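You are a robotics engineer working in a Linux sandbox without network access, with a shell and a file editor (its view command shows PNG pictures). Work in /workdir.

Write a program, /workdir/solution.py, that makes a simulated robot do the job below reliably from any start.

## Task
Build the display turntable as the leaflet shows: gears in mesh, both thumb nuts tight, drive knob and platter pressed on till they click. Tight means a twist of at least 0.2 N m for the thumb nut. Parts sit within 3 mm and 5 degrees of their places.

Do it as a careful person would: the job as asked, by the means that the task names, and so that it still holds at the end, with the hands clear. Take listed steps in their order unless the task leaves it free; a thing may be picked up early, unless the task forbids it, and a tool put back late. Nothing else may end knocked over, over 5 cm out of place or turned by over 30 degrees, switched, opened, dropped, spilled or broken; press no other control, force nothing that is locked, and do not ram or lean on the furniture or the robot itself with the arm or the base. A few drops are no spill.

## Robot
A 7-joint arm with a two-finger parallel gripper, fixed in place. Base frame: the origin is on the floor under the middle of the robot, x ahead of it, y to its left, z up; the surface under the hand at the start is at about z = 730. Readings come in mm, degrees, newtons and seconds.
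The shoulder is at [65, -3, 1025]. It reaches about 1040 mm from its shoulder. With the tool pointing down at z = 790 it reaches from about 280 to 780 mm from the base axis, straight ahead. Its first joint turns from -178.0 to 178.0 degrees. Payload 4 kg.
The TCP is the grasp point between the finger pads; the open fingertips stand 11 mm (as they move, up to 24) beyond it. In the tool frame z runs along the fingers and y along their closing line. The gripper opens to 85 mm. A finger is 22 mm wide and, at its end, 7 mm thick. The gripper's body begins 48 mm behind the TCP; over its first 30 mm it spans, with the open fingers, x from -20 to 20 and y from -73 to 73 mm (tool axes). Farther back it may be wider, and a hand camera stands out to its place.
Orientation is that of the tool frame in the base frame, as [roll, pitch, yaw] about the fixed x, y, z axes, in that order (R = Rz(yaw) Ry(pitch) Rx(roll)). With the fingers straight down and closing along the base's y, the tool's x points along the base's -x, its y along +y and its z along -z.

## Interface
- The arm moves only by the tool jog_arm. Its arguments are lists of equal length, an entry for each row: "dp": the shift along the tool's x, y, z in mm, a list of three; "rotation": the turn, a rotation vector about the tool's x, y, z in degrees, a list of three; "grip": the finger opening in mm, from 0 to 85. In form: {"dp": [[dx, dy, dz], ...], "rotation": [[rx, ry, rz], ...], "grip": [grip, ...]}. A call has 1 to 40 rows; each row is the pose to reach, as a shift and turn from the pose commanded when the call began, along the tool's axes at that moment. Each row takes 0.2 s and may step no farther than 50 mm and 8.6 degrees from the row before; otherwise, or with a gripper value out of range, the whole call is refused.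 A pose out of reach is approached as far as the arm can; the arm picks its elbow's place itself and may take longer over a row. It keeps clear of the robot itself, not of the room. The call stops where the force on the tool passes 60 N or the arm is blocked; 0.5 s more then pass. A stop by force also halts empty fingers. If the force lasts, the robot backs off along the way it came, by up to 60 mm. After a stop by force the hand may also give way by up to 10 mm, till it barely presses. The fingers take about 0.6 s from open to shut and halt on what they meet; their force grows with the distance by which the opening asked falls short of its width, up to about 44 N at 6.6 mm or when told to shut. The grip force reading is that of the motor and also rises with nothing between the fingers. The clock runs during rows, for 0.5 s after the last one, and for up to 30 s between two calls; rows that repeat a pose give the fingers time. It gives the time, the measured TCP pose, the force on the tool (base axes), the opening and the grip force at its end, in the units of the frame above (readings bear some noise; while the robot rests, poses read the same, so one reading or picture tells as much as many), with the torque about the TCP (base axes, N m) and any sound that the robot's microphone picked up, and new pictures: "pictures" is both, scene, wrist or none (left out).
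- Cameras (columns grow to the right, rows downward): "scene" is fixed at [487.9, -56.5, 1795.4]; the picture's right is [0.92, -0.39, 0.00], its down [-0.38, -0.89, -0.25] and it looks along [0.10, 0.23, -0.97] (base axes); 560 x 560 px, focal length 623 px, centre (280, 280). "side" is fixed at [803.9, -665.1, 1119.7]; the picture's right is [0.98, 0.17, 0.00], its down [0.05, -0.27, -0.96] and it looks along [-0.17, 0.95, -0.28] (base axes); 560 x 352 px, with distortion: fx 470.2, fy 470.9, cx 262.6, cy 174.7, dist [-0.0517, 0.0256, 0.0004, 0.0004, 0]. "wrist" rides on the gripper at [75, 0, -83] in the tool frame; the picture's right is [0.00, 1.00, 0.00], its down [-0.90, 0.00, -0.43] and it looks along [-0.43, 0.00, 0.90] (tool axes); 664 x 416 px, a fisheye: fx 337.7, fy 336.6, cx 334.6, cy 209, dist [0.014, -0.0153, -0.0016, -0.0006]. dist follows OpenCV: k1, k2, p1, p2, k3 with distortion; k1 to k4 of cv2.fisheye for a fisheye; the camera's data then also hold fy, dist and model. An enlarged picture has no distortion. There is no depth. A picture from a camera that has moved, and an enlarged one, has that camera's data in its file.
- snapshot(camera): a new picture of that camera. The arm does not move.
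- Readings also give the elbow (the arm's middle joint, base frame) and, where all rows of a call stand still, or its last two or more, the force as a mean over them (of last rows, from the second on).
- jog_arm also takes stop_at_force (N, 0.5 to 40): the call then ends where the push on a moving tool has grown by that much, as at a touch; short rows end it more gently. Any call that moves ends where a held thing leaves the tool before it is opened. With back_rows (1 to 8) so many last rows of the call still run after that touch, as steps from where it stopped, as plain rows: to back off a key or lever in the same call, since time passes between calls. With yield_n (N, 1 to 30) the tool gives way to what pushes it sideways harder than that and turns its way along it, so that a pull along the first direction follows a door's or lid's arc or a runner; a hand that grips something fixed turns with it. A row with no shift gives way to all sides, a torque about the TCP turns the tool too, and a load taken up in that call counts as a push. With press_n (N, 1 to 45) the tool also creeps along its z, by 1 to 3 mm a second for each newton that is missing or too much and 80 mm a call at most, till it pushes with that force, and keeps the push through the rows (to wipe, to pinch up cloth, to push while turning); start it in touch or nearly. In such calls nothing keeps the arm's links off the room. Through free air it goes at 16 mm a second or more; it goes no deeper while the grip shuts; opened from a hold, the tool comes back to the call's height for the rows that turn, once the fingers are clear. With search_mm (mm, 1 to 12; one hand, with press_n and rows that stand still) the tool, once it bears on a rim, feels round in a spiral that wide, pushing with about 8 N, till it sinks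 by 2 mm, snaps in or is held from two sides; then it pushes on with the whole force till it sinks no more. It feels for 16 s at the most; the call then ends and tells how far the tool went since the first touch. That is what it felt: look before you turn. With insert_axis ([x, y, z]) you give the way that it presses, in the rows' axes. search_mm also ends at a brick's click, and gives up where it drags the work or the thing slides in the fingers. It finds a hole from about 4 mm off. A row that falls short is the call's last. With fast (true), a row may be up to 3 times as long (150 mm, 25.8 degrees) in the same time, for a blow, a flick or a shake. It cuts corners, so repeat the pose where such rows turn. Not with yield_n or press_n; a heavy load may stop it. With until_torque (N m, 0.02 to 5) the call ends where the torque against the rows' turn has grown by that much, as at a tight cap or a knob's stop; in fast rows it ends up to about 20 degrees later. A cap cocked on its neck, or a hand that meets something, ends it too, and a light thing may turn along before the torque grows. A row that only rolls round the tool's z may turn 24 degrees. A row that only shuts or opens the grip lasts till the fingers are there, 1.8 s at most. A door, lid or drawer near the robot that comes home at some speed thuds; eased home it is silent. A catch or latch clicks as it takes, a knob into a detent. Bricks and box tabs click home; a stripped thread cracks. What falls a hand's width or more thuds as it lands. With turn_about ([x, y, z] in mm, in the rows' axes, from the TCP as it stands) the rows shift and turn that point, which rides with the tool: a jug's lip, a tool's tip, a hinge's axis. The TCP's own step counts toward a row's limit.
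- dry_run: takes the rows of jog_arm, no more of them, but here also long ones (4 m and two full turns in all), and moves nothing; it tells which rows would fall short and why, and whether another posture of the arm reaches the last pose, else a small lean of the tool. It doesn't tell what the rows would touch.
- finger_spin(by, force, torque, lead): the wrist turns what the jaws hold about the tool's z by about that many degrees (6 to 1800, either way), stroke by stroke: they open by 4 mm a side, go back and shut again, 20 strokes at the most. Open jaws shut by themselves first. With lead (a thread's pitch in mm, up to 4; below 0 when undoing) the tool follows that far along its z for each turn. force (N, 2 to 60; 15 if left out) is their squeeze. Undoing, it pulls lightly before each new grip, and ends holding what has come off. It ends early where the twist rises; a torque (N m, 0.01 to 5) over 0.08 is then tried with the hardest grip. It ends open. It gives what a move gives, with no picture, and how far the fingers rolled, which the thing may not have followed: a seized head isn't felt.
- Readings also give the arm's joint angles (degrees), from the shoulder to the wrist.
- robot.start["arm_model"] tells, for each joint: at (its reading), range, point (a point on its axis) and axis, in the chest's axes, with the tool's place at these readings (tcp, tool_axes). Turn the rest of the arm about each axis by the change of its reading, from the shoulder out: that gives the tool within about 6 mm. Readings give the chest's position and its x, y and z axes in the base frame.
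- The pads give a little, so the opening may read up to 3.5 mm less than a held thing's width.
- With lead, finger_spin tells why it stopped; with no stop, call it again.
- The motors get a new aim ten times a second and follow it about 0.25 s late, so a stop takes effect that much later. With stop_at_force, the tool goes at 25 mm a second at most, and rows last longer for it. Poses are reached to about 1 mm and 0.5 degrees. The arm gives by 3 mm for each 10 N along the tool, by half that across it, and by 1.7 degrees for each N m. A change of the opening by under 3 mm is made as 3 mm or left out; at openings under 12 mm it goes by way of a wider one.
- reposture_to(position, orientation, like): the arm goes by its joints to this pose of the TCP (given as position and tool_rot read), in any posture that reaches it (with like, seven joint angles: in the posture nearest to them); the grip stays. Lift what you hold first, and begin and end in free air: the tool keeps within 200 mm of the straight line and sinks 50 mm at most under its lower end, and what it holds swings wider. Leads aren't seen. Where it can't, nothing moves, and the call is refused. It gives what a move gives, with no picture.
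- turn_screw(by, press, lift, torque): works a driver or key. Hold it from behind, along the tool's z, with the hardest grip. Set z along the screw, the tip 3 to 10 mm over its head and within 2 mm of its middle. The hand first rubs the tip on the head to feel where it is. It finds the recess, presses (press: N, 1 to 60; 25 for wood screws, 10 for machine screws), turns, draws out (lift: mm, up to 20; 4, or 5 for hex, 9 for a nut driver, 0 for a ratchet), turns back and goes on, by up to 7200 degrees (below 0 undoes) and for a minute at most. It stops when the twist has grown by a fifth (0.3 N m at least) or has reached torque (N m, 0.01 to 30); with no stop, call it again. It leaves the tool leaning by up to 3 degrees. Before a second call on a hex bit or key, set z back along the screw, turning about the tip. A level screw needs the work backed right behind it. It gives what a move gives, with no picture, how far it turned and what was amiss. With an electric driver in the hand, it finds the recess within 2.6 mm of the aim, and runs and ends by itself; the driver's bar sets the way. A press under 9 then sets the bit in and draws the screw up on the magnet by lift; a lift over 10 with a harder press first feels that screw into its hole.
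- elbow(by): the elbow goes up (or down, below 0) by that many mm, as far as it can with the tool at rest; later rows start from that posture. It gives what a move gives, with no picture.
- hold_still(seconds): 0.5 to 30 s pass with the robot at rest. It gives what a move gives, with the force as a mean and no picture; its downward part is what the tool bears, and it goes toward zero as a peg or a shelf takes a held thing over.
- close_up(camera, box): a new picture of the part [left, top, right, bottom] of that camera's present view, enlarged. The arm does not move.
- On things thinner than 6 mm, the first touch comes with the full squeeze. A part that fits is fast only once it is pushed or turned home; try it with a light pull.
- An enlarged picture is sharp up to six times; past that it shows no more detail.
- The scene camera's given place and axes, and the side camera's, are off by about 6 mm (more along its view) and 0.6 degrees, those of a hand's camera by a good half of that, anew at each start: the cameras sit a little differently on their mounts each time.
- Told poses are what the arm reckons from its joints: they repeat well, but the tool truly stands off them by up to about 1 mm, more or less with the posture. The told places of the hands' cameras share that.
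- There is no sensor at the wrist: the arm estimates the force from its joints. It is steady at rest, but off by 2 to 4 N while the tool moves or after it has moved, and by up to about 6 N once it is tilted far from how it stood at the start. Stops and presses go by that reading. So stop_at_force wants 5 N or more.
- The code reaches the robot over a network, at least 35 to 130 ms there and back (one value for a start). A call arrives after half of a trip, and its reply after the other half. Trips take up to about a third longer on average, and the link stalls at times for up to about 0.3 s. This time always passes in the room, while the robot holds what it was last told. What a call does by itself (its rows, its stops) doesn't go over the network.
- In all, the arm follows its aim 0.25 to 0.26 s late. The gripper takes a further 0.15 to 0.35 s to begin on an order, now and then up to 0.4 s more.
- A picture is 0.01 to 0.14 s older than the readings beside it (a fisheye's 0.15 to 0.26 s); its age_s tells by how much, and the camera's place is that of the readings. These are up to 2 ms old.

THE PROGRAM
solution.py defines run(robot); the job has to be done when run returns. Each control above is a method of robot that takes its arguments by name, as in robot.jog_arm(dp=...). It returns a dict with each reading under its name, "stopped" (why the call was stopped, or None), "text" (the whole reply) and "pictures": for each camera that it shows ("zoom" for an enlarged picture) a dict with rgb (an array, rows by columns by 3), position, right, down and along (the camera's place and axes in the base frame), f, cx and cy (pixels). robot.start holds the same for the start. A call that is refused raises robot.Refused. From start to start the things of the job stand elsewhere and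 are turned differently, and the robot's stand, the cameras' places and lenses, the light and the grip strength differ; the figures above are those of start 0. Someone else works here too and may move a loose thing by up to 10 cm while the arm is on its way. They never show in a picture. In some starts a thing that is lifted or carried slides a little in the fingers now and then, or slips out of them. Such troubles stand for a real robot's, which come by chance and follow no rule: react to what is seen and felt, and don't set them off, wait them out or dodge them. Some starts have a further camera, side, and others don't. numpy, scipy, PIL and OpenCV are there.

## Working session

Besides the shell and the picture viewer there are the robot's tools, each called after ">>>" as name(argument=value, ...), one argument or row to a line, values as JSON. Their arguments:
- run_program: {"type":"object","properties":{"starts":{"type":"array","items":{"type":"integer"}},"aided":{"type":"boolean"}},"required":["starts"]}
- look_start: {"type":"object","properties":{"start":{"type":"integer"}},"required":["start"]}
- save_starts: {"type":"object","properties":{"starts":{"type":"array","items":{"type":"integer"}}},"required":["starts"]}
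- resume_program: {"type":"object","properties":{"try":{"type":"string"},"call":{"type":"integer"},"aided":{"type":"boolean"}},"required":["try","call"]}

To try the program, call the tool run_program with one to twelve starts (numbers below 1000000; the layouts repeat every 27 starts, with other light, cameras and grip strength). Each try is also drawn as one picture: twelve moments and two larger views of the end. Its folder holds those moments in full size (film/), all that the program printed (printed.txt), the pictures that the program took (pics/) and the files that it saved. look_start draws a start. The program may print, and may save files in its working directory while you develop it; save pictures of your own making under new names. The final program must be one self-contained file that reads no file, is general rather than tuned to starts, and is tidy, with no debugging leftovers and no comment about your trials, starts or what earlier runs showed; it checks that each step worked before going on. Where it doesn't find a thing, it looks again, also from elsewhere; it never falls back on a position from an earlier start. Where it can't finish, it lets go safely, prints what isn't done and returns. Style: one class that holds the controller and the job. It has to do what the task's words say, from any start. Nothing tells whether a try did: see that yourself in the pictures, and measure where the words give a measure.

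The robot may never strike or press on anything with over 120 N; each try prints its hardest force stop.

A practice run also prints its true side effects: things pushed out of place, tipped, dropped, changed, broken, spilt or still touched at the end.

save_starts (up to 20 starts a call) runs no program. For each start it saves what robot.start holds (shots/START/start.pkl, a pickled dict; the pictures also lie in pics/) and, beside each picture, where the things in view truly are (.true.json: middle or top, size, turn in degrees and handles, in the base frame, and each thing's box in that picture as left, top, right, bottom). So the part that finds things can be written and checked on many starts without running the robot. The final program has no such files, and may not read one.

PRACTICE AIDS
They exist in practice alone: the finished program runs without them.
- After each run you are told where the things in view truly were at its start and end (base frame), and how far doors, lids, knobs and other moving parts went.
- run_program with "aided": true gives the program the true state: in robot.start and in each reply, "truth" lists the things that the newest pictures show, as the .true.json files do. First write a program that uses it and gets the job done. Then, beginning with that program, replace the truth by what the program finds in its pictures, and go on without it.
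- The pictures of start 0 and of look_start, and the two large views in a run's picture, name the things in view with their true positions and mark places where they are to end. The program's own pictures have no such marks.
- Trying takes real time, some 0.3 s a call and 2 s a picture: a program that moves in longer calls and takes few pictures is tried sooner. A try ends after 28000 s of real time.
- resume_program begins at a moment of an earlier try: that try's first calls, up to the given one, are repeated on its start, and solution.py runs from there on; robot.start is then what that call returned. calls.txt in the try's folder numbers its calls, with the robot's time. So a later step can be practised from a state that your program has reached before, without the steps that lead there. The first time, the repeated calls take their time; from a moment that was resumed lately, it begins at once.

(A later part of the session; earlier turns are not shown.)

```bash
cd /workdir; cat dev/p2_vision.py dev/p3_find.py
```

```text
# ---------------------------------------------------------------- pictures


def make_view(picture, correction):
    """A picture with its camera; the correction is the error of the camera's told pose."""
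    told = np.eye(4)
    told[:3, :3] = Rotation.from_matrix(
        np.column_stack([picture['right'], picture['down'], picture['along']])).as_matrix()
    told[:3, 3] = picture['position']
    return SimpleNamespace(
        told=told, pose=told @ correction, rgb=picture['rgb'],
        smooth=cv2.GaussianBlur(picture['rgb'].astype(np.float32), (0, 0), 0.9),
        focal=np.array([picture['f'], picture.get('fy', picture['f'])]),
        centre=np.array([picture['cx'], picture['cy']]),
        model=picture.get('model'), dist=picture.get('dist'), screens=[])


def project(view, points):
    """Pixel positions of points; what is behind the camera falls far outside the picture."""
    local = carry(inverse(view.pose), points)
    flat, depth = local[..., :2], local[..., 2:]
    if view.model == 'fisheye':
        radius = np.maximum(norm(flat, axis=-1, keepdims=True), 1e-9)
        angle = np.arctan2(radius, depth)
        flat = flat / radius * angle * np.polyval([*view.dist[::-1], 1], np.minimum(angle, 1.4) ** 2)
    else:
        flat = flat / np.maximum(depth, 1e-3)
        if view.dist is not None:
            square = np.minimum((flat ** 2).sum(-1, keepdims=True), 1.5)
            flat = flat * (1 + view.dist[0] * square + view.dist[1] * square ** 2)
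    return np.clip(flat * view.focal + view.centre - 0.5, -3e4, 3e4)


def sample(image, pixels):
    """Values of the image at pixel positions, given as an array of rows by columns by two."""
    return cv2.remap(image, pixels.astype(np.float32), None, cv2.INTER_LINEAR, borderMode=cv2.BORDER_REPLICATE)


def in_sight(view, points, margin=4):
    """Tells for each point whether it is in the picture and behind none of the view's screens."""
    pixels = project(view, points)
    seen = ((pixels > margin) & (pixels < np.array(view.rgb.shape[1::-1]) - margin)).all(axis=-1)
    for body, pose in view.screens:
        seen[seen] = ~hidden_by(body, pose, points[seen], view.pose[:3, 3])
    return seen


def pixels_per_mm(view, point):
    return view.focal[0] / norm(point - view.pose[:3, 3])


def edges_from(body, eye):
    """Points, tangents and weights along the edges that the body shows to an eye, all in its own frame."""
    pieces = []
    for x, radius, z in body.rings:
        spokes = circle(1, int(np.clip(radius * 5, 20, 56)))
        toward = unit(eye - (x, 0, z))
        if abs(toward[2]) < 0.2:
            spokes = spokes[spokes @ toward > 0.3]
        pieces.append((spokes * radius + (x, 0, z), np.cross(UP, spokes), 1.0))
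    lines = list(body.lines)
    for x, radius, z0, z1 in body.walls:
        toward = eye - (x, 0, 0)
        spread = np.degrees(np.arccos(min(1.0, radius / max(norm(toward[:2]), 1e-6))))
        if spread > 45:
            for side in (-1, 1):
                foot = level(heading(toward) + side * spread) * radius + (x, 0, 0)
                lines.append((foot + UP * z0, foot + UP * z1, 1.0))
    for start, end, weight in lines:
        run = np.subtract(end, start)
        count = int(np.clip(norm(run) / 1.5, 5, 24))
        along = (np.arange(count)[:, None] + 1) / (count + 1)
        pieces.append((start + along * run, np.tile(unit(run), (count, 1)), weight))
    points, tangents = (np.vstack([piece[i] for piece in pieces]) for i in (0, 1))
    weights = np.concatenate([np.full(len(piece[0]), piece[2]) for piece in pieces])
    shown = ~hidden_by(body, np.eye(4), points, eye)
    return points[shown], tangents[shown], weights[shown]


def edge_points(view, body, pose):
    """Points along the body's edges that the view should show.

    Gives for each: its place in the body's frame and in the world, its weight, its pixel, the
    direction across the edge in the picture and in the world, and the pixels per mm that way.
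    """
    local, tangent, weight = edges_from(body, carry(inverse(pose), view.pose[:3, 3]))
    world = carry(pose, local)
    keep = in_sight(view, world)
    local, world, tangent = local[keep], world[keep], tangent[keep] @ pose[:3, :3].T
    across = unit(np.cross(world - view.pose[:3, 3], tangent))
    pixel = project(view, world)
    normal = unit(project(view, world + 0.1 * tangent) - pixel)[:, ::-1] * (1, -1)
    scale = ((project(view, world + 0.1 * across) - pixel) * normal).sum(1) / 0.1
    return SimpleNamespace(local=local, world=world, weight=weight[keep], pixel=pixel, across=across,
                           normal=normal * np.sign(scale)[:, None], scale=np.maximum(np.abs(scale), 1e-3))


def match_edges(view, edges, reach):
    """Looks across each edge point for the picture's edge; adds its offset in mm and its strength to the points."""
    width = max(2.0, reach * float(np.median(edges.scale)))
    steps = np.arange(-np.ceil(width) - 1, np.ceil(width) + 1.01, 0.5)
    line = edges.pixel[:, None] + edges.normal[:, None] * steps[:, None]
    sideways = edges.normal[:, None, ::-1] * (1, -1)
    colours = sum(sample(view.smooth, line + k * sideways) for k in (-1.5, 0, 1.5)) / 3
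    slope = norm(colours[:, 2:] - colours[:, :-2], axis=2)
    steps = steps[2:-2]
    left, middle, right = slope[:, :-2], slope[:, 1:-1], slope[:, 2:]
    merit = np.where((middle >= left) & (middle >= right), np.sqrt(middle) * np.exp(-0.8 * (steps / width) ** 2), 0)
    best = np.arange(len(merit)), merit.argmax(axis=1)
    curve = np.minimum(left[best] - 2 * middle[best] + right[best], -1e-6)
    offset = steps[best[1]] + np.clip(0.25 * (left[best] - right[best]) / curve, -0.5, 0.5)
    edges.offset, edges.strength = offset / edges.scale, np.where(merit[best] > 0, middle[best], 0)


def edge_map(image, blur):
    """The colour structure tensor (xx, xy, yy) of an image."""
    soft = cv2.GaussianBlur(image, (0, 0), blur)
    dx, dy = (cv2.Sobel(soft, cv2.CV_32F, *order) * (blur / 8) for order in ((1, 0), (0, 1)))
    return np.dstack([(dx * dx).sum(2), (dx * dy).sum(2), (dy * dy).sum(2)])


def edge_merit(tensor, nx, ny):
    """Between 0 and 1: how clearly there is an edge across the direction (nx, ny)."""
    across = tensor[..., 0] * nx * nx + 2 * tensor[..., 1] * nx * ny + tensor[..., 2] * ny * ny
    along = tensor[..., 0] + tensor[..., 2] - across
    clear = np.maximum(np.sqrt(np.maximum(across, 0)) - 1.5 * np.sqrt(np.maximum(along, 0)), 0)
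    return clear / (clear + 4)


def snap(view, body, poses, span, directions=((1, 0, 0), (0, 1, 0)), step=0.7):
    """The poses, each shifted by up to span along two directions to where its edges show best; the best first."""
    blur = round(max(1.0, 0.6 * step * pixels_per_mm(view, poses[0][:3, 3])), 1)
    maps = vars(view).setdefault('edge_maps', {})
    if blur not in maps:
        maps[blur] = edge_map(view.rgb.astype(np.float32), blur)
    ticks = np.arange(-round(span / step), round(span / step) + 1) * step
    grid = np.stack(np.meshgrid(ticks, ticks), axis=-1).reshape(-1, 2)
    directions = np.asarray(directions, float)
    rated = []
    for pose in poses:
        edges = edge_points(view, body, pose)
        if len(edges.local) >= 12:
            pixels = project(view, edges.world[None] + (grid @ directions)[:, None])
            merit = (edge_merit(sample(maps[blur], pixels), *edges.normal.T) - 0.2) @ edges.weight
            rated.append((merit.max(), shifted(pose, grid[merit.argmax()] @ directions)))
    return [pose for _, pose in sorted(rated, key=lambda each: -each[0])] or poses


def fit(view, body, pose, slack, reaches=(1.5, 1.0, 0.6, 0.5), more_views=()):
    """Moves the pose till the body's edges lie on those of the picture, or of all the pictures.

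    slack: how far the pose may be off along and about its own x, y, z axes (0 holds it fixed).
    Gives the pose, its support (the least share of edge points that meet an edge in a view) and those points.
    """
    slack, views = np.asarray(slack, float), (view, *more_views)
    first, change = pose, np.zeros(6)
    for reach in (*reaches, None):
        shown = [edge_points(each, body, pose) for each in views]
        if min(len(each.local) for each in shown) < 20:
            return SimpleNamespace(pose=pose, support=0.0, count=0)
        for each, edges in zip(views, shown):
            match_edges(each, edges, reach or reaches[-1])
        edges = SimpleNamespace(**{key: np.concatenate([vars(each)[key] for each in shown]) for key in vars(shown[0])})
        weight = edges.weight * np.clip((edges.strength - 1.5) / 4, 0, 1)
        if reach is None:
            break
        across = edges.across @ pose[:3, :3]
        effect = np.hstack([across, np.radians(np.cross(edges.local, across))]) * slack
        softness = np.maximum(reach / 4, 0.35 / edges.scale)
        step = np.zeros(6)
        for _ in range(6):
            trust = weight / (1 + ((edges.offset - effect @ step) / softness) ** 2) / (2 * softness) ** 2
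            step = np.linalg.solve(effect.T @ (effect * trust[:, None]) + np.eye(6),
                                   effect.T @ (trust * edges.offset) - change)
        change += step
        pose = first @ frame((change * slack)[:3], (change * slack)[3:])
    support = min(np.average((np.abs(each.offset) < np.maximum(0.25 * len(views), 0.9 / each.scale))
                             & (each.strength > 2.5), weights=each.weight) for each in shown)
    return SimpleNamespace(pose=pose, support=float(support), count=len(weight), local=edges.local, weight=weight,
                           across=edges.across, found=edges.world + edges.across * edges.offset[:, None])


def tooth_phase(view, body, pose):
    """The heading of one of the gear's teeth and how clearly the teeth show."""
    spokes = circle(1, 16 * body.teeth)
    points = carry(pose, spokes * (1.25 * body.teeth + 0.3) + UP * 7)
    seen = in_sight(view, points) & ~hidden_by(body, pose, points, view.pose[:3, 3])
    if seen.sum() < 48:
        return 0.0, 0.0
    tint = sample(view.smooth, project(view, points[seen])[None])[0, :, 0]
    wave = (tint - tint.mean()) @ (spokes[seen] @ (1, 1j, 0)) ** body.teeth
    phase = heading(pose[:3, 0]) + np.degrees(np.angle(wave)) / body.teeth
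    return phase, float(abs(wave) / seen.sum() / (tint.std() + 1))


def level_grid(pose, half, pitch):
    """Points spaced by pitch, as rows by columns, that reach half (x, y) each way in the pose's plane."""
    x, y = np.meshgrid(*(np.arange(-round(side / pitch), round(side / pitch) + 1) * pitch for side in half))
    return carry(pose, np.dstack([x, y, np.zeros_like(x)]))


def colour_is(name, rgb):
    """Tells for each pixel whether it may be of that colour, whatever the light."""
    red, green, blue = channels = np.moveaxis(np.asarray(rgb, float) + 5, -1, 0)
    most, least = channels.max(axis=0), channels.min(axis=0)
    greenish = green > 1.15 * red
    return {'mat': (green > 1.22 * red) & (green < 1.38 * blue) & (blue < 1.2 * green),
            'white': (least > 70) & (most < 1.38 * least) & ~greenish,
            'yellow': (red < 1.6 * green) & ((green > 1.3 * blue) | (green > 245)) & ~greenish,
            'red': red > 1.35 * green,
            'blue': (blue > 1.25 * red) & (blue > 1.15 * green),
            'dark': (most < 185) & (most < 1.45 * least) & ~greenish,
            'plate': (most < 200) & (most < 1.5 * least) & (green < 1.22 * red),
            'wood': (red > 1.2 * blue) & (red < 1.6 * green),
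            'metal': (red > 0.75 * most) & (red < 1.7 * green)}[name]


def find_mat(view, height):
    """The pose of the cutting mat, or None if too little of it shows."""
    points = level_grid(upright((400, 0, height)), (1000, 1200), 3.0)
    green = colour_is('mat', sample(view.smooth, project(view, points))) & in_sight(view, points)
    green = cv2.morphologyEx(green.astype(np.uint8), cv2.MORPH_OPEN, np.ones((5, 5), np.uint8))
    _, labels, stats, _ = cv2.connectedComponentsWithStats(green)
    patches = points[(green > 0) & (stats[labels, cv2.CC_STAT_AREA] > 600)]
    if not len(patches):
        return None
    middle, size, yaw = cv2.minAreaRect(patches[:, :2].astype(np.float32))
    if np.abs(np.sort(size)[::-1] - 2 * MAT_HALF).max() > 25:
        return None
    yaw += 90 * (size[0] < size[1])
    return upright((*middle, height), heading(middle) - 90 + wrap(yaw - heading(middle) + 90, 180))


def find_leaflet(view, guess, span):
    """The leaflet's fit within span of the guess."""
    poses = [guess @ upright((0, 0, 0), yaw) for yaw in np.linspace(-1, 1, 9) * span / 12]
    pose = snap(view, LEAFLET_EDGES, poses, span, guess[:3, :2].T, step=span / 30)[0]
    return fit(view, LEAFLET_EDGES, pose, (5, 5, 0, 0, 0, 1), (5, 4, 3))


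def fit_base(view, body, guess, span, yaws):
    """The base's fit within span of the guess, turned by any of the yaws; the camera's height may be off."""
    poses = [guess @ upright((0, 0, z), yaw) for z in range(-18, 19, 6) for yaw in yaws]
    pose = snap(view, body, poses, span, step=1.0)[0]
    return fit(view, body, pose, (5, 5, 10, 0.3, 0.3, 1), (3, 2, 1.5, 1, 0.6, 0.5))


def attitudes_of(body, fallen):
    """The ways the body stands, and lies if it may have fallen over, with its middle over the origin."""
    yaws = np.arange(0, 360, 2.5 if body.lines else 10)
    poses = [upright((0, 0, 0), yaw) @ frame(rotation=(tilt, 0, 0))
             for tilt in ({0, 40, 90, *body.topples} if fallen and body.topples else (0,))
             for yaw in (yaws if body.lines or tilt % 180 else (0,))]
    return [shifted(pose, -middle_of(body, pose) * (1, 1, 0) - UP * lowest(body, pose)) for pose in poses]


def spot(view, body, ground, half, fallen=False):
    """The poses on the ground, within half (x, y) of its origin, where the body's edges and colour show best.

    Gives pairs of merit and pose, the best first.
    """
    pitch, storey = 2.5 if body.lines else 1.0, 2 if fallen else 1
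    rim = int(max(body.radius, body.height) / pitch) + 2
    points = level_grid(ground, np.add(half, rim * pitch), pitch)
    blur = 0.5 * pitch * pixels_per_mm(view, ground[:3, 3])
    image = cv2.GaussianBlur(view.rgb.astype(np.float32), (0, 0), max(blur, 0.5))
    places = points[rim:-rim, rim:-rim]
    rows, columns = places.shape[:2]

    @cache
    def layer(z):
        """The picture laid on the plane at that height: its edges in eight directions, then the body's colour."""
        flat = sample(image, project(view, points + UP * z))
        tensor = edge_map(flat, 1.0)
        return ([edge_merit(tensor, *level(22.5 * k)[:2].astype(np.float32)) for k in range(8)]
                + [colour_is(body.colour, flat).astype(np.float32)])

    def mean_over(marks, maps):
        cells = np.rint(marks / (pitch, pitch, storey)).astype(int) + (rim, rim, 0)
        picks = np.unique(cells // (2, 2, 1), axis=0, return_index=True)[1]
        return sum(layer(storey * z)[k][y:y + rows, x:x + columns]
                   for (x, y, z), k in zip(cells[picks], maps[picks])) / len(picks)

    attitudes, merits = attitudes_of(body, fallen), []
    for attitude in attitudes:
        marks, tangents, _ = edges_from(body, carry(inverse(attitude), UP * 1e4))
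        tangents, core = tangents @ attitude[:3, :3].T, core_of(body, attitude)
        across = np.rint(np.angle(tangents @ (1j, -1, 0), deg=True) / 22.5).astype(int) % 8
        merits.append(mean_over(carry(attitude, marks), across)
                      + 0.3 * mean_over(core, np.full(len(core), 8)) - 0.3)
    best, which = np.max(merits, axis=0), np.argmax(merits, axis=0)
    peaks = (best == cv2.dilate(best, np.ones((15, 15), np.uint8))) & (best > 0.05)
    return [(best[peaks][i], upright(places[peaks][i], heading(ground[:3, 0])) @ attitudes[which[peaks][i]])
            for i in np.argsort(-best[peaks])]


def colour_share(view, body, pose):
    """The share of the body's core that the view shows in its colour."""
    points = core_of(body, pose)
    return (colour_is(body.colour, sample(view.smooth, project(view, points)[None])[0]) & in_sight(view, points)).mean()


def likeness(view, body, seen):
    """Between 0 and 1: how well the fitted part is borne out by its colour, its edges and its teeth."""
    edge_on = unit(view.pose[:3, 3] - seen.pose[:3, 3]) @ seen.pose[:3, 2] < 0.2
    if colour_share(view, body, seen.pose) < (0.5 if body.lines else 0.4) or body.lines and edge_on:
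        return 0.0
    if body.teeth and tilt_of(seen.pose) < 45:
        return min(1.0, 0.5 * seen.support + tooth_phase(view, body, seen.pose)[1])
    return seen.support


def best_fit(view, body, poses, span, directions=((1, 0, 0), (0, 1, 0))):
    """The best fit near any of the poses; it tilts or lifts a standing part only if that fits clearly better."""
    turn = 1 if body.lines else 0
    yaws = np.linspace(-1, 1, 5) * span / 8 if body.lines else (0,)
    free, fits = ((3, 3, 3, 4, 4, turn), (3, 2, 1.5, 1, 0.6, 0.5)), []
    for pose in poses:
        turned = [pose @ upright((0, 0, 0), yaw) for yaw in yaws]
        pose = snap(view, body, turned, span, directions, max(0.5, span / 24))[0]
        fits.append(fit(view, body, pose, *(((3, 3, 0.4, 0, 0, turn),) if tilt_of(pose) < 12 else free)))
    best = max(fits, key=lambda seen: (seen.support - 0.4) * seen.count)
    freer = fit(view, body, best.pose, *free)
    return freer if freer.support > best.support + 0.04 else best


def cap(half_angle, count):
    """Rotation vectors that tip the vertical to directions spread evenly within half_angle of it."""
    tilts = np.degrees(np.arccos(1 - np.arange(count) / count * (1 - np.cos(np.radians(half_angle)))))
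    return np.array([level(137.5 * k) * tilt for k, tilt in enumerate(tilts)])


def fit_tumbled(views, body, guess, span):
    """The best fit, in the last two views, of a part that lies anyhow within span of where the guess shows."""
    view, small = views[-1], body.radius < 50
    sight, across = unit(view.pose[:3, 3] - middle_of(body, guess)), view.pose[:3, :2].T
    sway = 1.0 if small else (0.6, 0.12, 0) if body.lines else 0.2

    def variants(pose, spread, count, lifts):
        middle = middle_of(body, pose)
        return [frame(middle + sight * lift, pose[:3, :3] @ turn) @ shifted(pose, -middle)
                for turn in cap(spread, count) * sway for lift in lifts]

    def fitted(pose):
        for other in views[-2:-1]:
            pose = snap(other, body, variants(pose, 0, 1, range(-40, 41, 2)), 1, step=1.0)[0]
        return fit(view, body, pose, (5, 5, 5, 5, 5, 1 if body.lines else 0), (2, 1.5, 1, 0.6), views[-2:-1])

    def merit(seen):
        return (likeness(view, body, seen) + seen.support - 0.8) * seen.count

    level_pose = upright(middle_of(body, guess) - UP * body.height / 2, heading(guess[:3, 0]))
    fits, unlike = [], []
    for pose in (guess, level_pose):
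        fits += map(fitted, snap(view, body, variants(pose, 0, 1, range(-30, 31, 6)), span, across, span / 20)[:6])
    for pose in snap(view, body, variants(level_pose, 180, 140, (-18, 0, 18)), span, across, span / 8):
        if len(unlike) < 8 and all(pose[:3, 2] @ other[:3, 2] < (0.85 if small else 0.99) for other in unlike):
            unlike.append(pose)
            fits.append(fitted(snap(view, body, variants(pose, 18, 14, (-10, 0, 10)), 4.5, across, 1.1)[0]))
    for rank in (0, 1, 2, 0):
        pose = sorted(fits, key=merit)[-1 - rank].pose
        poses = variants(pose, 14, 10, range(-24, 25, 6)) + [pose @ upright((0, 0, 0), 180)]
        fits += map(fitted, snap(view, body, poses, 2, across, 0.7)[:2])
    return max(fits, key=merit)


def beyond_mat(mat, point):
    """How far the point lies beyond the mat's edges along its x and y; below zero within them."""
    return np.abs(carry(inverse(mat), point)[:2]) - MAT_HALF


def plainness(view, point, mat, base):
    """How plain the view is behind the point: 1 for the open mat, 0.5 for the base and 0 for all else."""
    ray = point - view.pose[:3, 3]
    behind = point + ray * (mat[2, 3] - point[2]) / ray[2]
    if (np.abs(carry(inverse(base), behind)[:2]) < PLATE_HALF).all():
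        return 0.5
    return float(beyond_mat(mat, behind).max() < -5 and in_sight(view, behind[None])[0])


def resting_poses(body, pose, mat):
    """The ways a part can rest about there: as it is, on the mat, beside it, or tipped over its edge."""
    if tilt_of(pose) > 25 or pose[2, 3] > mat[2, 3] + 6:
        return [pose]
    flat = upright((*pose[:2, 3], mat[2, 3]), heading(pose[:3, 0]))
    beyond = beyond_mat(mat, flat[:3, 3])
    if beyond.max() < -12:
        return [flat]
    outward = mat[:3, beyond.argmax()] * np.sign(mat[:3, beyond.argmax()] @ (flat - mat)[:3, 3])
    tilts = np.degrees(np.arctan(MAT_THICKNESS / body.radius / np.array([1.0, 1.35, 1.8])))
    return [flat, shifted(flat, -UP * MAT_THICKNESS)] + [
        frame(flat[:3, 3] - UP * 0.5, np.cross(UP, outward) * tilt) @ upright((0, 0, 0), heading(pose[:3, 0]))
        for tilt in tilts]


def solve_camera(sightings, base):
    """The camera correction and the level base pose that explain all sightings, and the error left."""
    def misses(unknown):
        correction = frame(unknown[:3], unknown[3:6])
        pose = shifted(base @ upright((0, 0, 0), unknown[9]), unknown[6:9])
        errors = []
        for view, seen in sightings:
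            moved = view.told @ correction @ inverse(view.pose)
            miss = ((carry(pose, seen.local) - carry(moved, seen.found)) * seen.across).sum(1)
            errors.append(miss * np.sqrt(seen.weight))
        return errors

    prior = 0.3 / np.array([4, 4, 8, 0.4, 0.4, 0.4])
    unknown = np.zeros(10)
    for softness in (5.0, 0.3):
        unknown = least_squares(lambda u: np.concatenate(misses(u) + [u[:6] * prior]), unknown,
                                loss='soft_l1', f_scale=softness).x
    error = max(np.median(np.abs(miss[seen.weight > 0.5])) for miss, (_, seen) in zip(misses(unknown), sightings))
    return frame(unknown[:3], unknown[3:6]), shifted(base @ upright((0, 0, 0), unknown[9]), unknown[6:9]), error
```

```bash
cd /workdir; sed -n 1,420p dev/p4_robot.py
```

```text
# ---------------------------------------------------------------- the robot and the job

FLY_HEIGHT = 78.0
ATTEMPTS = 7
NUT_TWIST, LEAST_NUT_TWIST = 0.4, 0.25
MOST_PUSH = 42.0
PUSH = 45.0
SURVEY_PLACES = ((-230, -120), (230, -120), (-290, 90), (290, 90), (0, -180))
SURVEY_VIEWS = ((270, 0), (220, 70), (320, -70))


class TurntableBuilder:
    """Drives the robot, keeps track of where things are and builds the turntable.

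    Whatever goes wrong in a step raises RuntimeError; the step then starts over from what is seen.
    """

    def __init__(self, robot):
        self.robot = robot
        self.clicked = False
        self.read(robot.start)
        self.aim = self.tool.copy()
        self.grip = 85.0
        self.lenses = dict(robot.start['pictures'])
        self.corrections = {'wrist': np.eye(4), 'scene': np.eye(4)}
        model = robot.start['arm_model']
        shoulder, elbow, wrist = (np.array(model['point'][i]) for i in (1, 3, 5))
        self.shoulder = np.array([*model['point'][0][:2], shoulder[2]]) + robot.start['chest position']
        self.upper_arm, self.forearm = norm(elbow - shoulder), norm(wrist - elbow)
        self.arm_length, self.hand_length = self.upper_arm + self.forearm, norm(wrist - model['tcp'])
        self.mat = self.leaflet = self.base = self.held = None
        self.loose = []
        self.lost_at = {}
        self.last_push = np.zeros(3)
        self.fitted = []
        self.done = []

    # ------------------------------------------------------------ moving

    def read(self, reply):
        self.reply = reply
        self.tool = frame(reply['position'])
        self.tool[:3, :3] = Rotation.from_euler('xyz', reply['tool_rot'], degrees=True).as_matrix()
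        self.clicked |= bool(re.search(r'heard:.*(snap|click)', reply.get('text') or ''))
        return reply

    def jog(self, poses, grip=None, **options):
        """Runs the tool through the poses, a row each; tells whether it got through unstopped."""
        self.grip = self.grip if grip is None else float(np.clip(grip, 0, 85))
        through = True
        for first in range(0, len(poses), 40):
            rows = [inverse(self.aim) @ pose for pose in poses[first:first + 40]]
            reply = self.read(self.robot.jog_arm(
                dp=[row[:3, 3].tolist() for row in rows], rotation=[rotation_of(row).tolist() for row in rows],
                grip=[self.grip] * len(rows), **options))
            through = not reply['stopped'] and 'out of reach' not in reply['text']
            self.aim = self.aim @ rows[-1] if through else self.tool.copy()
            if not through:
                break
        if self.held is not None and self.reply['opening'] < self.held.width - 6:
            kind, self.held, self.grip = self.held.kind, None, 85.0
            self.lost_at[kind] = self.tool[:3, 3]
            raise RuntimeError(f'the {kind} has slipped out of the fingers')
        return through

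    def bearing(self, point):
        return heading(point - self.shoulder)

    def roll_of(self, pose):
        """The hand's yaw against the arm's plane, which is about the last joint's angle."""
        return wrap(yaw_and_lean(pose)[0] - self.bearing(pose[:3, 3]))

    def path(self, start, goals, step=35.0, unwind=False):
        """Poses along straight legs; with unwind the hand turns the way round that its last joint allows."""
        joints = self.reply['joint angles']
        roll = joints[6] + joints[4] * np.cos(np.radians(joints[5]))
        roll += wrap(self.roll_of(start) - roll)
        state = np.r_[start[:3, 3], self.bearing(start[:3, 3]) + roll, yaw_and_lean(start)[1]]
        poses = []
        for goal in goals:
            end = np.r_[goal[:3, 3], self.bearing(goal[:3, 3]) + self.roll_of(goal), yaw_and_lean(goal)[1]]
            change = end - state
            if not unwind:
                change[3] = wrap(change[3])
            count = int(np.ceil(max(norm(change[:3]) / step, (abs(change[3]) + norm(change[4:])) / 7, 0.5)))
            for share in np.arange(1, count + 1) / count:
                between = state + change * share
                poses.append(hand_pose(between[:3], between[3], between[4:]))
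            state = state + change
        return poses

    def line_to(self, goal, step=20.0, rest=2, unwind=False, **options):
        return self.jog(self.path(self.aim, [goal], step, unwind) + [goal] * rest, **options)

    def feel_to(self, goal, step):
        """Goes towards the goal till it meets something; tells whether it got there."""
        return self.line_to(goal, step, stop_at_force=9)

        self.jog([self.aim] * 3, grip=opening)

    def reach_to(self, pose):
        """The vector from the shoulder to the wrist when the tool is at the pose."""
        return carry(pose, (0, 0, -self.hand_length)) - self.shoulder

    def reachable(self, pose, spare=8.0):
        """Tells whether the arm, with its elbow up and its wrist not bent backwards, gets the tool to the pose."""
        reach = self.reach_to(pose)
        span = norm(reach)
        if not 235 < span < self.arm_length - spare or abs(self.roll_of(pose)) > 155:
            return False
        dip = np.arccos((span ** 2 + self.forearm ** 2 - self.upper_arm ** 2) / (2 * span * self.forearm))
        forearm = Rotation.from_euler('ZY', [np.arctan2(reach[1], reach[0]), np.arccos(reach[2] / span) + dip])
        twist, bend, roll = (forearm.inv() * Rotation.from_matrix(pose[:3, :3])).as_euler('ZYZ', degrees=True)
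        return (bend < 112 and bend * np.cos(np.radians(twist)) > -5
                and abs(wrap(roll + 180 * (abs(twist) < 90))) < 160)

    def obstacles(self, but=None):
        """The shapes and poses of all that stands about, but for a loose part or the base."""
        found = [(SHAPES[thing.kind], thing.pose) for thing in self.loose if thing is not but]
        if self.base is not None and but is not self.base:
            found.append((assembly(self.fitted), self.base))
        if self.leaflet is not None:
            found += [(LEAFLET_SOLIDS, self.leaflet @ frame(rotation=(-LEAFLET_LEAN, 0, 0))), (ROOM, self.mat)]
        return found

    def balls(self, opening, cargo=True):
        """The hand and what it holds as balls (x, y, z, radius) in the tool frame."""
        if self.held is None or not cargo:
            return hand_balls(opening)
        hull = SHAPES[self.held.kind].hull
        points = carry(self.held.pose, np.vstack([hull, hull[::2] * (0.5, 0.5, 1)]))
        return np.vstack([hand_balls(opening), np.c_[points, np.ones(len(points))]])

    def clearance(self, poses, opening, but=None, cargo=True, ground=True):
        """The least gap between the obstacles and the hand and forearm at these poses."""
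        balls = self.balls(opening, cargo)
        wrists = np.array([carry(pose, (0, 0, -self.hand_length)) for pose in poses])
        points = np.vstack([carry(pose, balls[:, :3]) for pose in poses]
                           + [wrists + unit(self.shoulder - wrists) * (1, 1, 0) * along for along in (70, 140, 210)])
        radii = np.r_[np.tile(balls[:, 3], len(poses)), np.full(3 * len(poses), 50.0)]
        gaps = [distance_to(body, pose, points) - radii for body, pose in self.obstacles(but)]
        if ground:
            gaps.append((points[:, 2] - radii - self.mat[2, 3])[radii > 8])
        return min(gap.min() for gap in gaps)

    def aloft(self, pose):
        """The pose, raised if need be so that hand and cargo pass over all that stands on the mat."""
        balls = self.balls(self.grip)
        bottom = (carry(pose, balls[:, :3])[:, 2] - balls[:, 3]).min()
        height = max(FLY_HEIGHT, assembly(self.fitted).height + 12)
        return shifted(pose, UP * max(0.0, self.mat[2, 3] + height - bottom))

    def route(self, start, end, opening):
        """The poses of the freest way between two poses aloft."""
        best = None
        for back, up in ((0, 0), (0, 40), (60, 0), (60, 40), (120, 20), (180, 40), (240, 60)):
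            for shares in ((0, 1), (1, 0), (1, 1)) if back else ((1, 1),):
                detour = [shifted(pose, UP * up - self.mat[:3, 1] * back * share)
                          for pose, share in zip((start, end), shares)]
                poses = self.path(start, detour + [end] if back or up else [end], 18 if self.held else 35, True)
                spans = norm([self.reach_to(pose) for pose in poses], axis=1)
                merit = min(self.clearance(poses, opening), 14) - 0.01 * (back + up)
                merit -= 30 * (spans.max() > self.arm_length - 2 or spans.min() < 228)
                if best is None or merit > best[0]:
                    best = merit, poses
            if best[0] > 11:
                break
        if best[0] < 0:
            raise RuntimeError('there is no free way for the hand')
        return best[1]

    def travel(self, goal, grip=None):
        """Takes the hand up, across by a free route and down to the goal."""
        if abs(self.reply['joint angles'][2]) > 35 and abs(self.reply['joint angles'][5]) > 20:
            self.read(self.robot.elbow(by=300))
            self.aim = self.tool.copy()
        opening = max(self.reply['opening'], self.grip if grip is None else grip)
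        start, end = self.aloft(self.aim), self.aloft(goal)
        rise = self.path(self.aim, [start], 15) if start[2, 3] > self.aim[2, 3] + 0.1 else []
        sink = self.path(end, [goal], 20) if end[2, 3] > goal[2, 3] + 0.1 else []
        if not self.jog(rise + self.route(start, end, opening) + sink + [goal] * 3, grip):
            raise RuntimeError('the arm has not got where it was sent')
        error = inverse(self.aim) @ self.tool
        if norm(error[:3, 3]) > 0.7 or norm(rotation_of(error)) > 0.4:
            self.aim = self.tool.copy()

    def aside(self, bearing, roll):
        """The tool pose at the bearing that is high and close to the robot."""
        return hand_pose(self.shoulder + level(bearing) * 380 + UP * 20, bearing + roll)

    def stand_aside(self, bearing):
        """Swings the hand round to the bearing, out of everything's way."""
        now, roll = self.bearing(self.aim[:3, 3]), np.clip(self.roll_of(self.aim), -120, 120)
        goals = [self.aside(each, roll) for each in np.linspace(now, bearing, 2 + int(abs(bearing - now) / 20))]
        self.jog(self.path(self.aim, goals, unwind=True) + goals[-1:] * 2)

    def unwind_shoulder(self):
        """Turns the shoulder towards the hand if the arm reaches there over backwards."""
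        bearing = self.bearing(self.tool[:3, 3])
        if abs(wrap(self.reply['joint angles'][0] - bearing)) > 90:
            self.read(self.robot.reposture_to(position=self.aside(bearing, 0)[:3, 3].tolist(),
                                              orientation=[180, 0, bearing], like=[bearing, 10, 0, 100, 0, 70, 0]))
            self.aim = self.tool.copy()

    # ------------------------------------------------------------ looking

    def view_of(self, picture, camera, but):
        """The picture with all that may hide things in it."""
        view = make_view(picture, self.corrections[camera])
        view.screens = self.obstacles(but) + [(hand_shape(self.reply['opening']), self.tool)]
        if self.held is not None and but is not self.held:
            view.screens.append((SHAPES[self.held.kind], self.tool @ self.held.pose))
        return view

    def snapshot(self, camera='wrist', but=None):
        return self.view_of(self.robot.snapshot(camera=camera)['pictures'][camera], camera, but)

    def close_up(self, point, radius, camera='wrist', but=None):
        """An enlarged view of what lies within the radius of the point."""
        wide = make_view(self.lenses[camera], self.corrections[camera])
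        if camera == 'wrist':
            wide.pose = self.tool @ CAMERA_POSE @ self.corrections[camera]
        size = np.array(wide.rgb.shape[1::-1])
        half = max(radius * pixels_per_mm(wide, point), size[0] / 12)
        centre = np.clip(project(wide, point), 20, size - 20)
        box = np.r_[np.maximum(centre - half, 0), np.minimum(centre + half, size)]
        reply = self.robot.close_up(camera=camera, box=[int(edge) for edge in box])
        return self.view_of(reply['pictures']['zoom'], camera, but)

    def go_and_face(self, point, distance, yaw, lean=(0, 0, 0)):
        """Puts the wrist camera at that distance from the point, as near as it can to that attitude.

        Tells whether there was a place for it.
        """
        bearing = self.bearing(point)
        options = sorted((abs(tilt) + abs(twist) / 2, tilt, twist)
                         for tilt in range(-20, 61, 10) for twist in (0, -25, 25, -50, 50))
        for _, tilt, twist in options:
            pose = hand_pose((0, 0, 0), yaw + twist, lean + lean_towards(bearing, tilt))
            pose = shifted(pose, point - carry(pose @ CAMERA_POSE, (0, -0.22 * distance, 0.975 * distance)))
            if self.reachable(pose) and self.clearance([pose], 85) > 25:
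                self.travel(pose)
                return True
        return False

    def get_bearings(self):
        """Finds the mat, the leaflet and the base; if need be with the arm out of the scene camera's way."""
        camera = self.lenses['scene']
        sight = np.array(camera['along'])
        ahead = self.bearing(camera['position'] + sight * (BENCH_TOP - camera['position'][2]) / sight[2])
        side = 1 if self.bearing(self.tool[:3, 3]) > ahead else -1
        for aside in (None, 60 * side, -60 * side, 0):
            if aside is not None:
                self.stand_aside(ahead + aside)
            if aside == 0:
                self.line_to(hand_pose(self.aim[:3, 3] + UP * 120, ahead, lean_towards(ahead, 45)), unwind=True)
            if self.find_bench('wrist' if aside == 0 else 'scene') and self.calibrate():
                return
        raise LookupError('the mat, the leaflet and the base are not to be made out')

    def find_bench(self, camera):
        """Tells whether the camera shows the mat, the leaflet and the base."""
        self.leaflet = self.base = None
        view = self.snapshot(camera)
        self.mat = find_mat(view, BENCH_TOP + MAT_THICKNESS)
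        if self.mat is None:
            return False
        leaflet = find_leaflet(view, self.mat @ frame((0, 40, 0)), 90)
        self.note('bench', self.mat, leaflet)
        self.leaflet = leaflet.pose
        return leaflet.support > 0.4 and self.find_base(camera, self.mat, MAT_HALF)

    def find_base(self, camera, ground, half):
        """Looks for the base within half (x, y) of the ground pose; tells whether it is there."""
        body, wide = assembly(self.fitted), self.snapshot(camera, self.base)
        places = (pose for _, pose in spot(wide, body, ground, half)
                  if in_sight(wide, carry(pose, body.core)).mean() > 0.6)
        for pose in islice(places, 4):
            view = self.close_up(carry(pose, UP * 20), 150, camera, self.base)
            seen = fit_base(view, body, pose, 10, (-2.5, -1.2, 0, 1.2, 2.5, 177.5, 178.8, 180, 181.2, 182.5))
            self.note('find base', camera, seen)
            if seen.support > (0.5 if self.fitted else 0.7):
                self.base = upright((*seen.pose[:2, 3], ground[2, 3]), heading(seen.pose[:3, 0]))
                return True
        return False

    def facing(self):
        """The heading square to the base that points away from the robot."""
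        bearing = self.bearing(self.base[:3, 3])
        return bearing + wrap(heading(self.base[:3, 1]) - bearing, 180)

    def calibrate(self):
        """Measures the wrist camera's error and the base's pose from views of the base; tells whether they agree."""
        body, guess, sightings, misses = assembly([]), self.base, [], 0
        for turn, tilt in ((0, 0), (0, 25), (60, 25), (100, 0), (0, -25), (-60, -25), (-100, 0)):
            middle = carry(self.base, UP * 20)
            if misses < 2 and self.go_and_face(middle, 240, self.facing() + turn,
                                               lean_towards(self.bearing(middle) + 90, tilt)):
                view = self.close_up(middle, 150, but=self.base)
                seen = fit_base(view, body, self.base, *((16, (0,)) if sightings else (36, (0, -1.2, 1.2))))
                self.note('calibration view', turn, tilt, seen)
                misses += seen.support < 0.75
                if seen.support >= 0.75:
                    self.base = upright((*seen.pose[:2, 3], guess[2, 3]), heading(seen.pose[:3, 0]))
                    sightings.append((view, seen))
        if len(sightings) < 4:
            return False
        correction, base, error = solve_camera(sightings, self.base)
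        self.note('calibrated', correction, rotation_of(correction), base, error)
        if error < 0.5:
            self.corrections['wrist'], self.base = correction, base
            self.mat, self.leaflet = (shifted(pose, base[:3, 3] - guess[:3, 3]) for pose in (self.mat, self.leaflet))
        return error < 0.5

    def measure_leaflet(self):
        """Measures the leaflet with the wrist camera, so that the hand can work close beside it."""
        foot = self.leaflet[:3, 3]
        if self.go_and_face(foot, 300, heading(self.leaflet[:3, 1]), lean_towards(self.bearing(foot), 20)):
            view = self.snapshot()
            view.screens = view.screens[-1:]
            seen = find_leaflet(view, self.leaflet, 24)
            self.note('leaflet', seen)
            if seen.support > 0.4:
                self.leaflet = seen.pose

    def measure_base(self, step):
        """Measures the base about the step's place; gives that view."""
        body = assembly(self.fitted)
        whole = step.kind == 'bridge bar'
        view = self.close_up(carry(self.base, (step.x, 0, 25)), 140 if whole else 75, but=self.base)
        seen = fit(view, body, snap(view, body, [self.base], 3)[0], (3, 3, 0, 0, 0, 1 if whole else 0.05))
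        self.note('base', seen)
        if seen.support > 0.45:
            self.base = seen.pose
            view.screens.append((body, self.base))
            return view
        for turn in (0, 70, -70):
            if (self.go_and_face(self.base[:3, 3], 300, self.facing() + turn)
                    and self.find_base('wrist', self.base, (130, 130))):
                raise RuntimeError('the base has been moved')
        raise RuntimeError('the base is not to be seen')

    def measure_part(self, kind, poses, span, but=None):
        """Measures a part in a close-up; gives its pose, or None if it is not within span of the poses.

        A gear's pose has a tooth on its x axis.
        """
        body = SHAPES[kind]
        view = self.close_up(middle_of(body, poses[0]), body.radius + body.height / 3 + span + 6, but=but)
        seen = best_fit(view, body, poses + [flipped(body, poses[0])] * (180 in body.topples), span)
        self.note('part', kind, seen, colour_share(view, body, seen.pose), likeness(view, body, seen))
        if likeness(view, body, seen) < 0.66:
            return None
        if body.teeth and tilt_of(seen.pose) < 45:
            phase = tooth_phase(view, body, seen.pose)[0]
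            return seen.pose @ upright((0, 0, 0), wrap(phase - heading(seen.pose[:3, 0]), 360 / body.teeth))
        return seen.pose

    def measure_held(self):
        """Measures how the part sits in the fingers."""
        body = SHAPES[self.held.kind]
        pose = self.tool @ self.held.pose
        if body.lines:
            view = self.close_up(carry(self.tool, (35, 0, 22)), 85)
        else:
            view = self.close_up(middle_of(body, pose), body.radius + body.height / 3 + 14)
        view.screens = [(hand_shape(self.held.width), self.tool)]
        seen = best_fit(view, body, [shifted(pose, -UP * slide) for slide in (0, 3, 6, 9)], 2, self.tool[:3, :2].T)
        self.note('held', self.held.kind, seen, inverse(self.tool) @ seen.pose, self.held.pose)
        if seen.support < 0.55:
            raise RuntimeError(f'the {self.held.kind} is not to be made out in the fingers')
        self.held.pose = inverse(self.tool) @ seen.pose

    def missing(self, kind):
        """How many parts of the kind are neither built in, nor in the hand, nor known to lie somewhere."""
        return sum(step.kind == kind for step in STEPS) - sum(
            thing is not None and thing.kind == kind for thing in self.fitted + self.loose + [self.held])

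    def is_vacant(self, body, pose):
        """Tells whether nothing known stands where the part is thought to be."""
        inner = carry(pose, 0.6 * body.hull + 0.4 * body.hull.mean(axis=0))
        return min(distance_to(*obstacle, inner).min() for obstacle in self.obstacles()) > 0.5

    def is_at_rest(self, body, pose):
        """Tells whether the part, so posed, bears on the mat or on something known, by its outside or by a bore."""
        outside, bores = (min(points[:, 2].min() - self.mat[2, 3],
                              *(distance_to(*obstacle, points).min() for obstacle in self.obstacles()))
                          for points in (carry(pose, body.hull), carry(pose, [(x, 0, z) for x, _, z in body.rings])))
        return self.is_vacant(body, pose) and outside > -6 and min(outside, bores) < 4

    def likely_places(self, view, body, grounds, fallen=False):
        """The free places on the grounds, each a pose and a reach, that look most like the part."""
        found = [each for ground in grounds for each in spot(view, body, *ground, fallen)]
        if fallen:
            found = [(merit + 0.2 * plainness(view, middle_of(body, pose), self.mat, self.base), pose)
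                     for merit, pose in found if beyond_mat(self.mat, pose[:3, 3]).max() < 60]
        pixels = []
        for _, pose in sorted(found, key=lambda each: -each[0]):
            pixel = project(view, middle_of(body, pose))
            if (all(norm(pixel - other) > 12 for other in pixels)
                    and colour_share(view, body, pose) > 0.4 and self.is_vacant(body, pose)):
                pixels.append(pixel)
                yield pose

    def note_standing(self, view, kind, ground):
        """Notes each new part of the kind that the view shows on the ground and that a close-up bears out."""
        body = SHAPES[kind]
        for rank, pose in enumerate(islice(self.likely_places(view, body, [ground]), 4)):
            seen = best_fit(view, body, resting_poses(body, pose, self.mat), 5)
            if likeness(view, body, seen) < (0.35 if self.missing(kind) and body.teeth and not rank else 0.55):
                continue
            self.note('candidate', kind, seen, likeness(view, body, seen))
            pose = self.measure_part(kind, [seen.pose] + resting_poses(body, seen.pose, self.mat), 4)
            if pose is None or not self.is_vacant(body, pose):
                continue
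            if not self.missing(kind):
                self.forget(min((thing for thing in self.loose if thing.kind == kind),
                                key=lambda thing: norm(thing.pose[:3, 3] - pose[:3, 3])))
            self.loose.append(SimpleNamespace(kind=kind, pose=pose))
```

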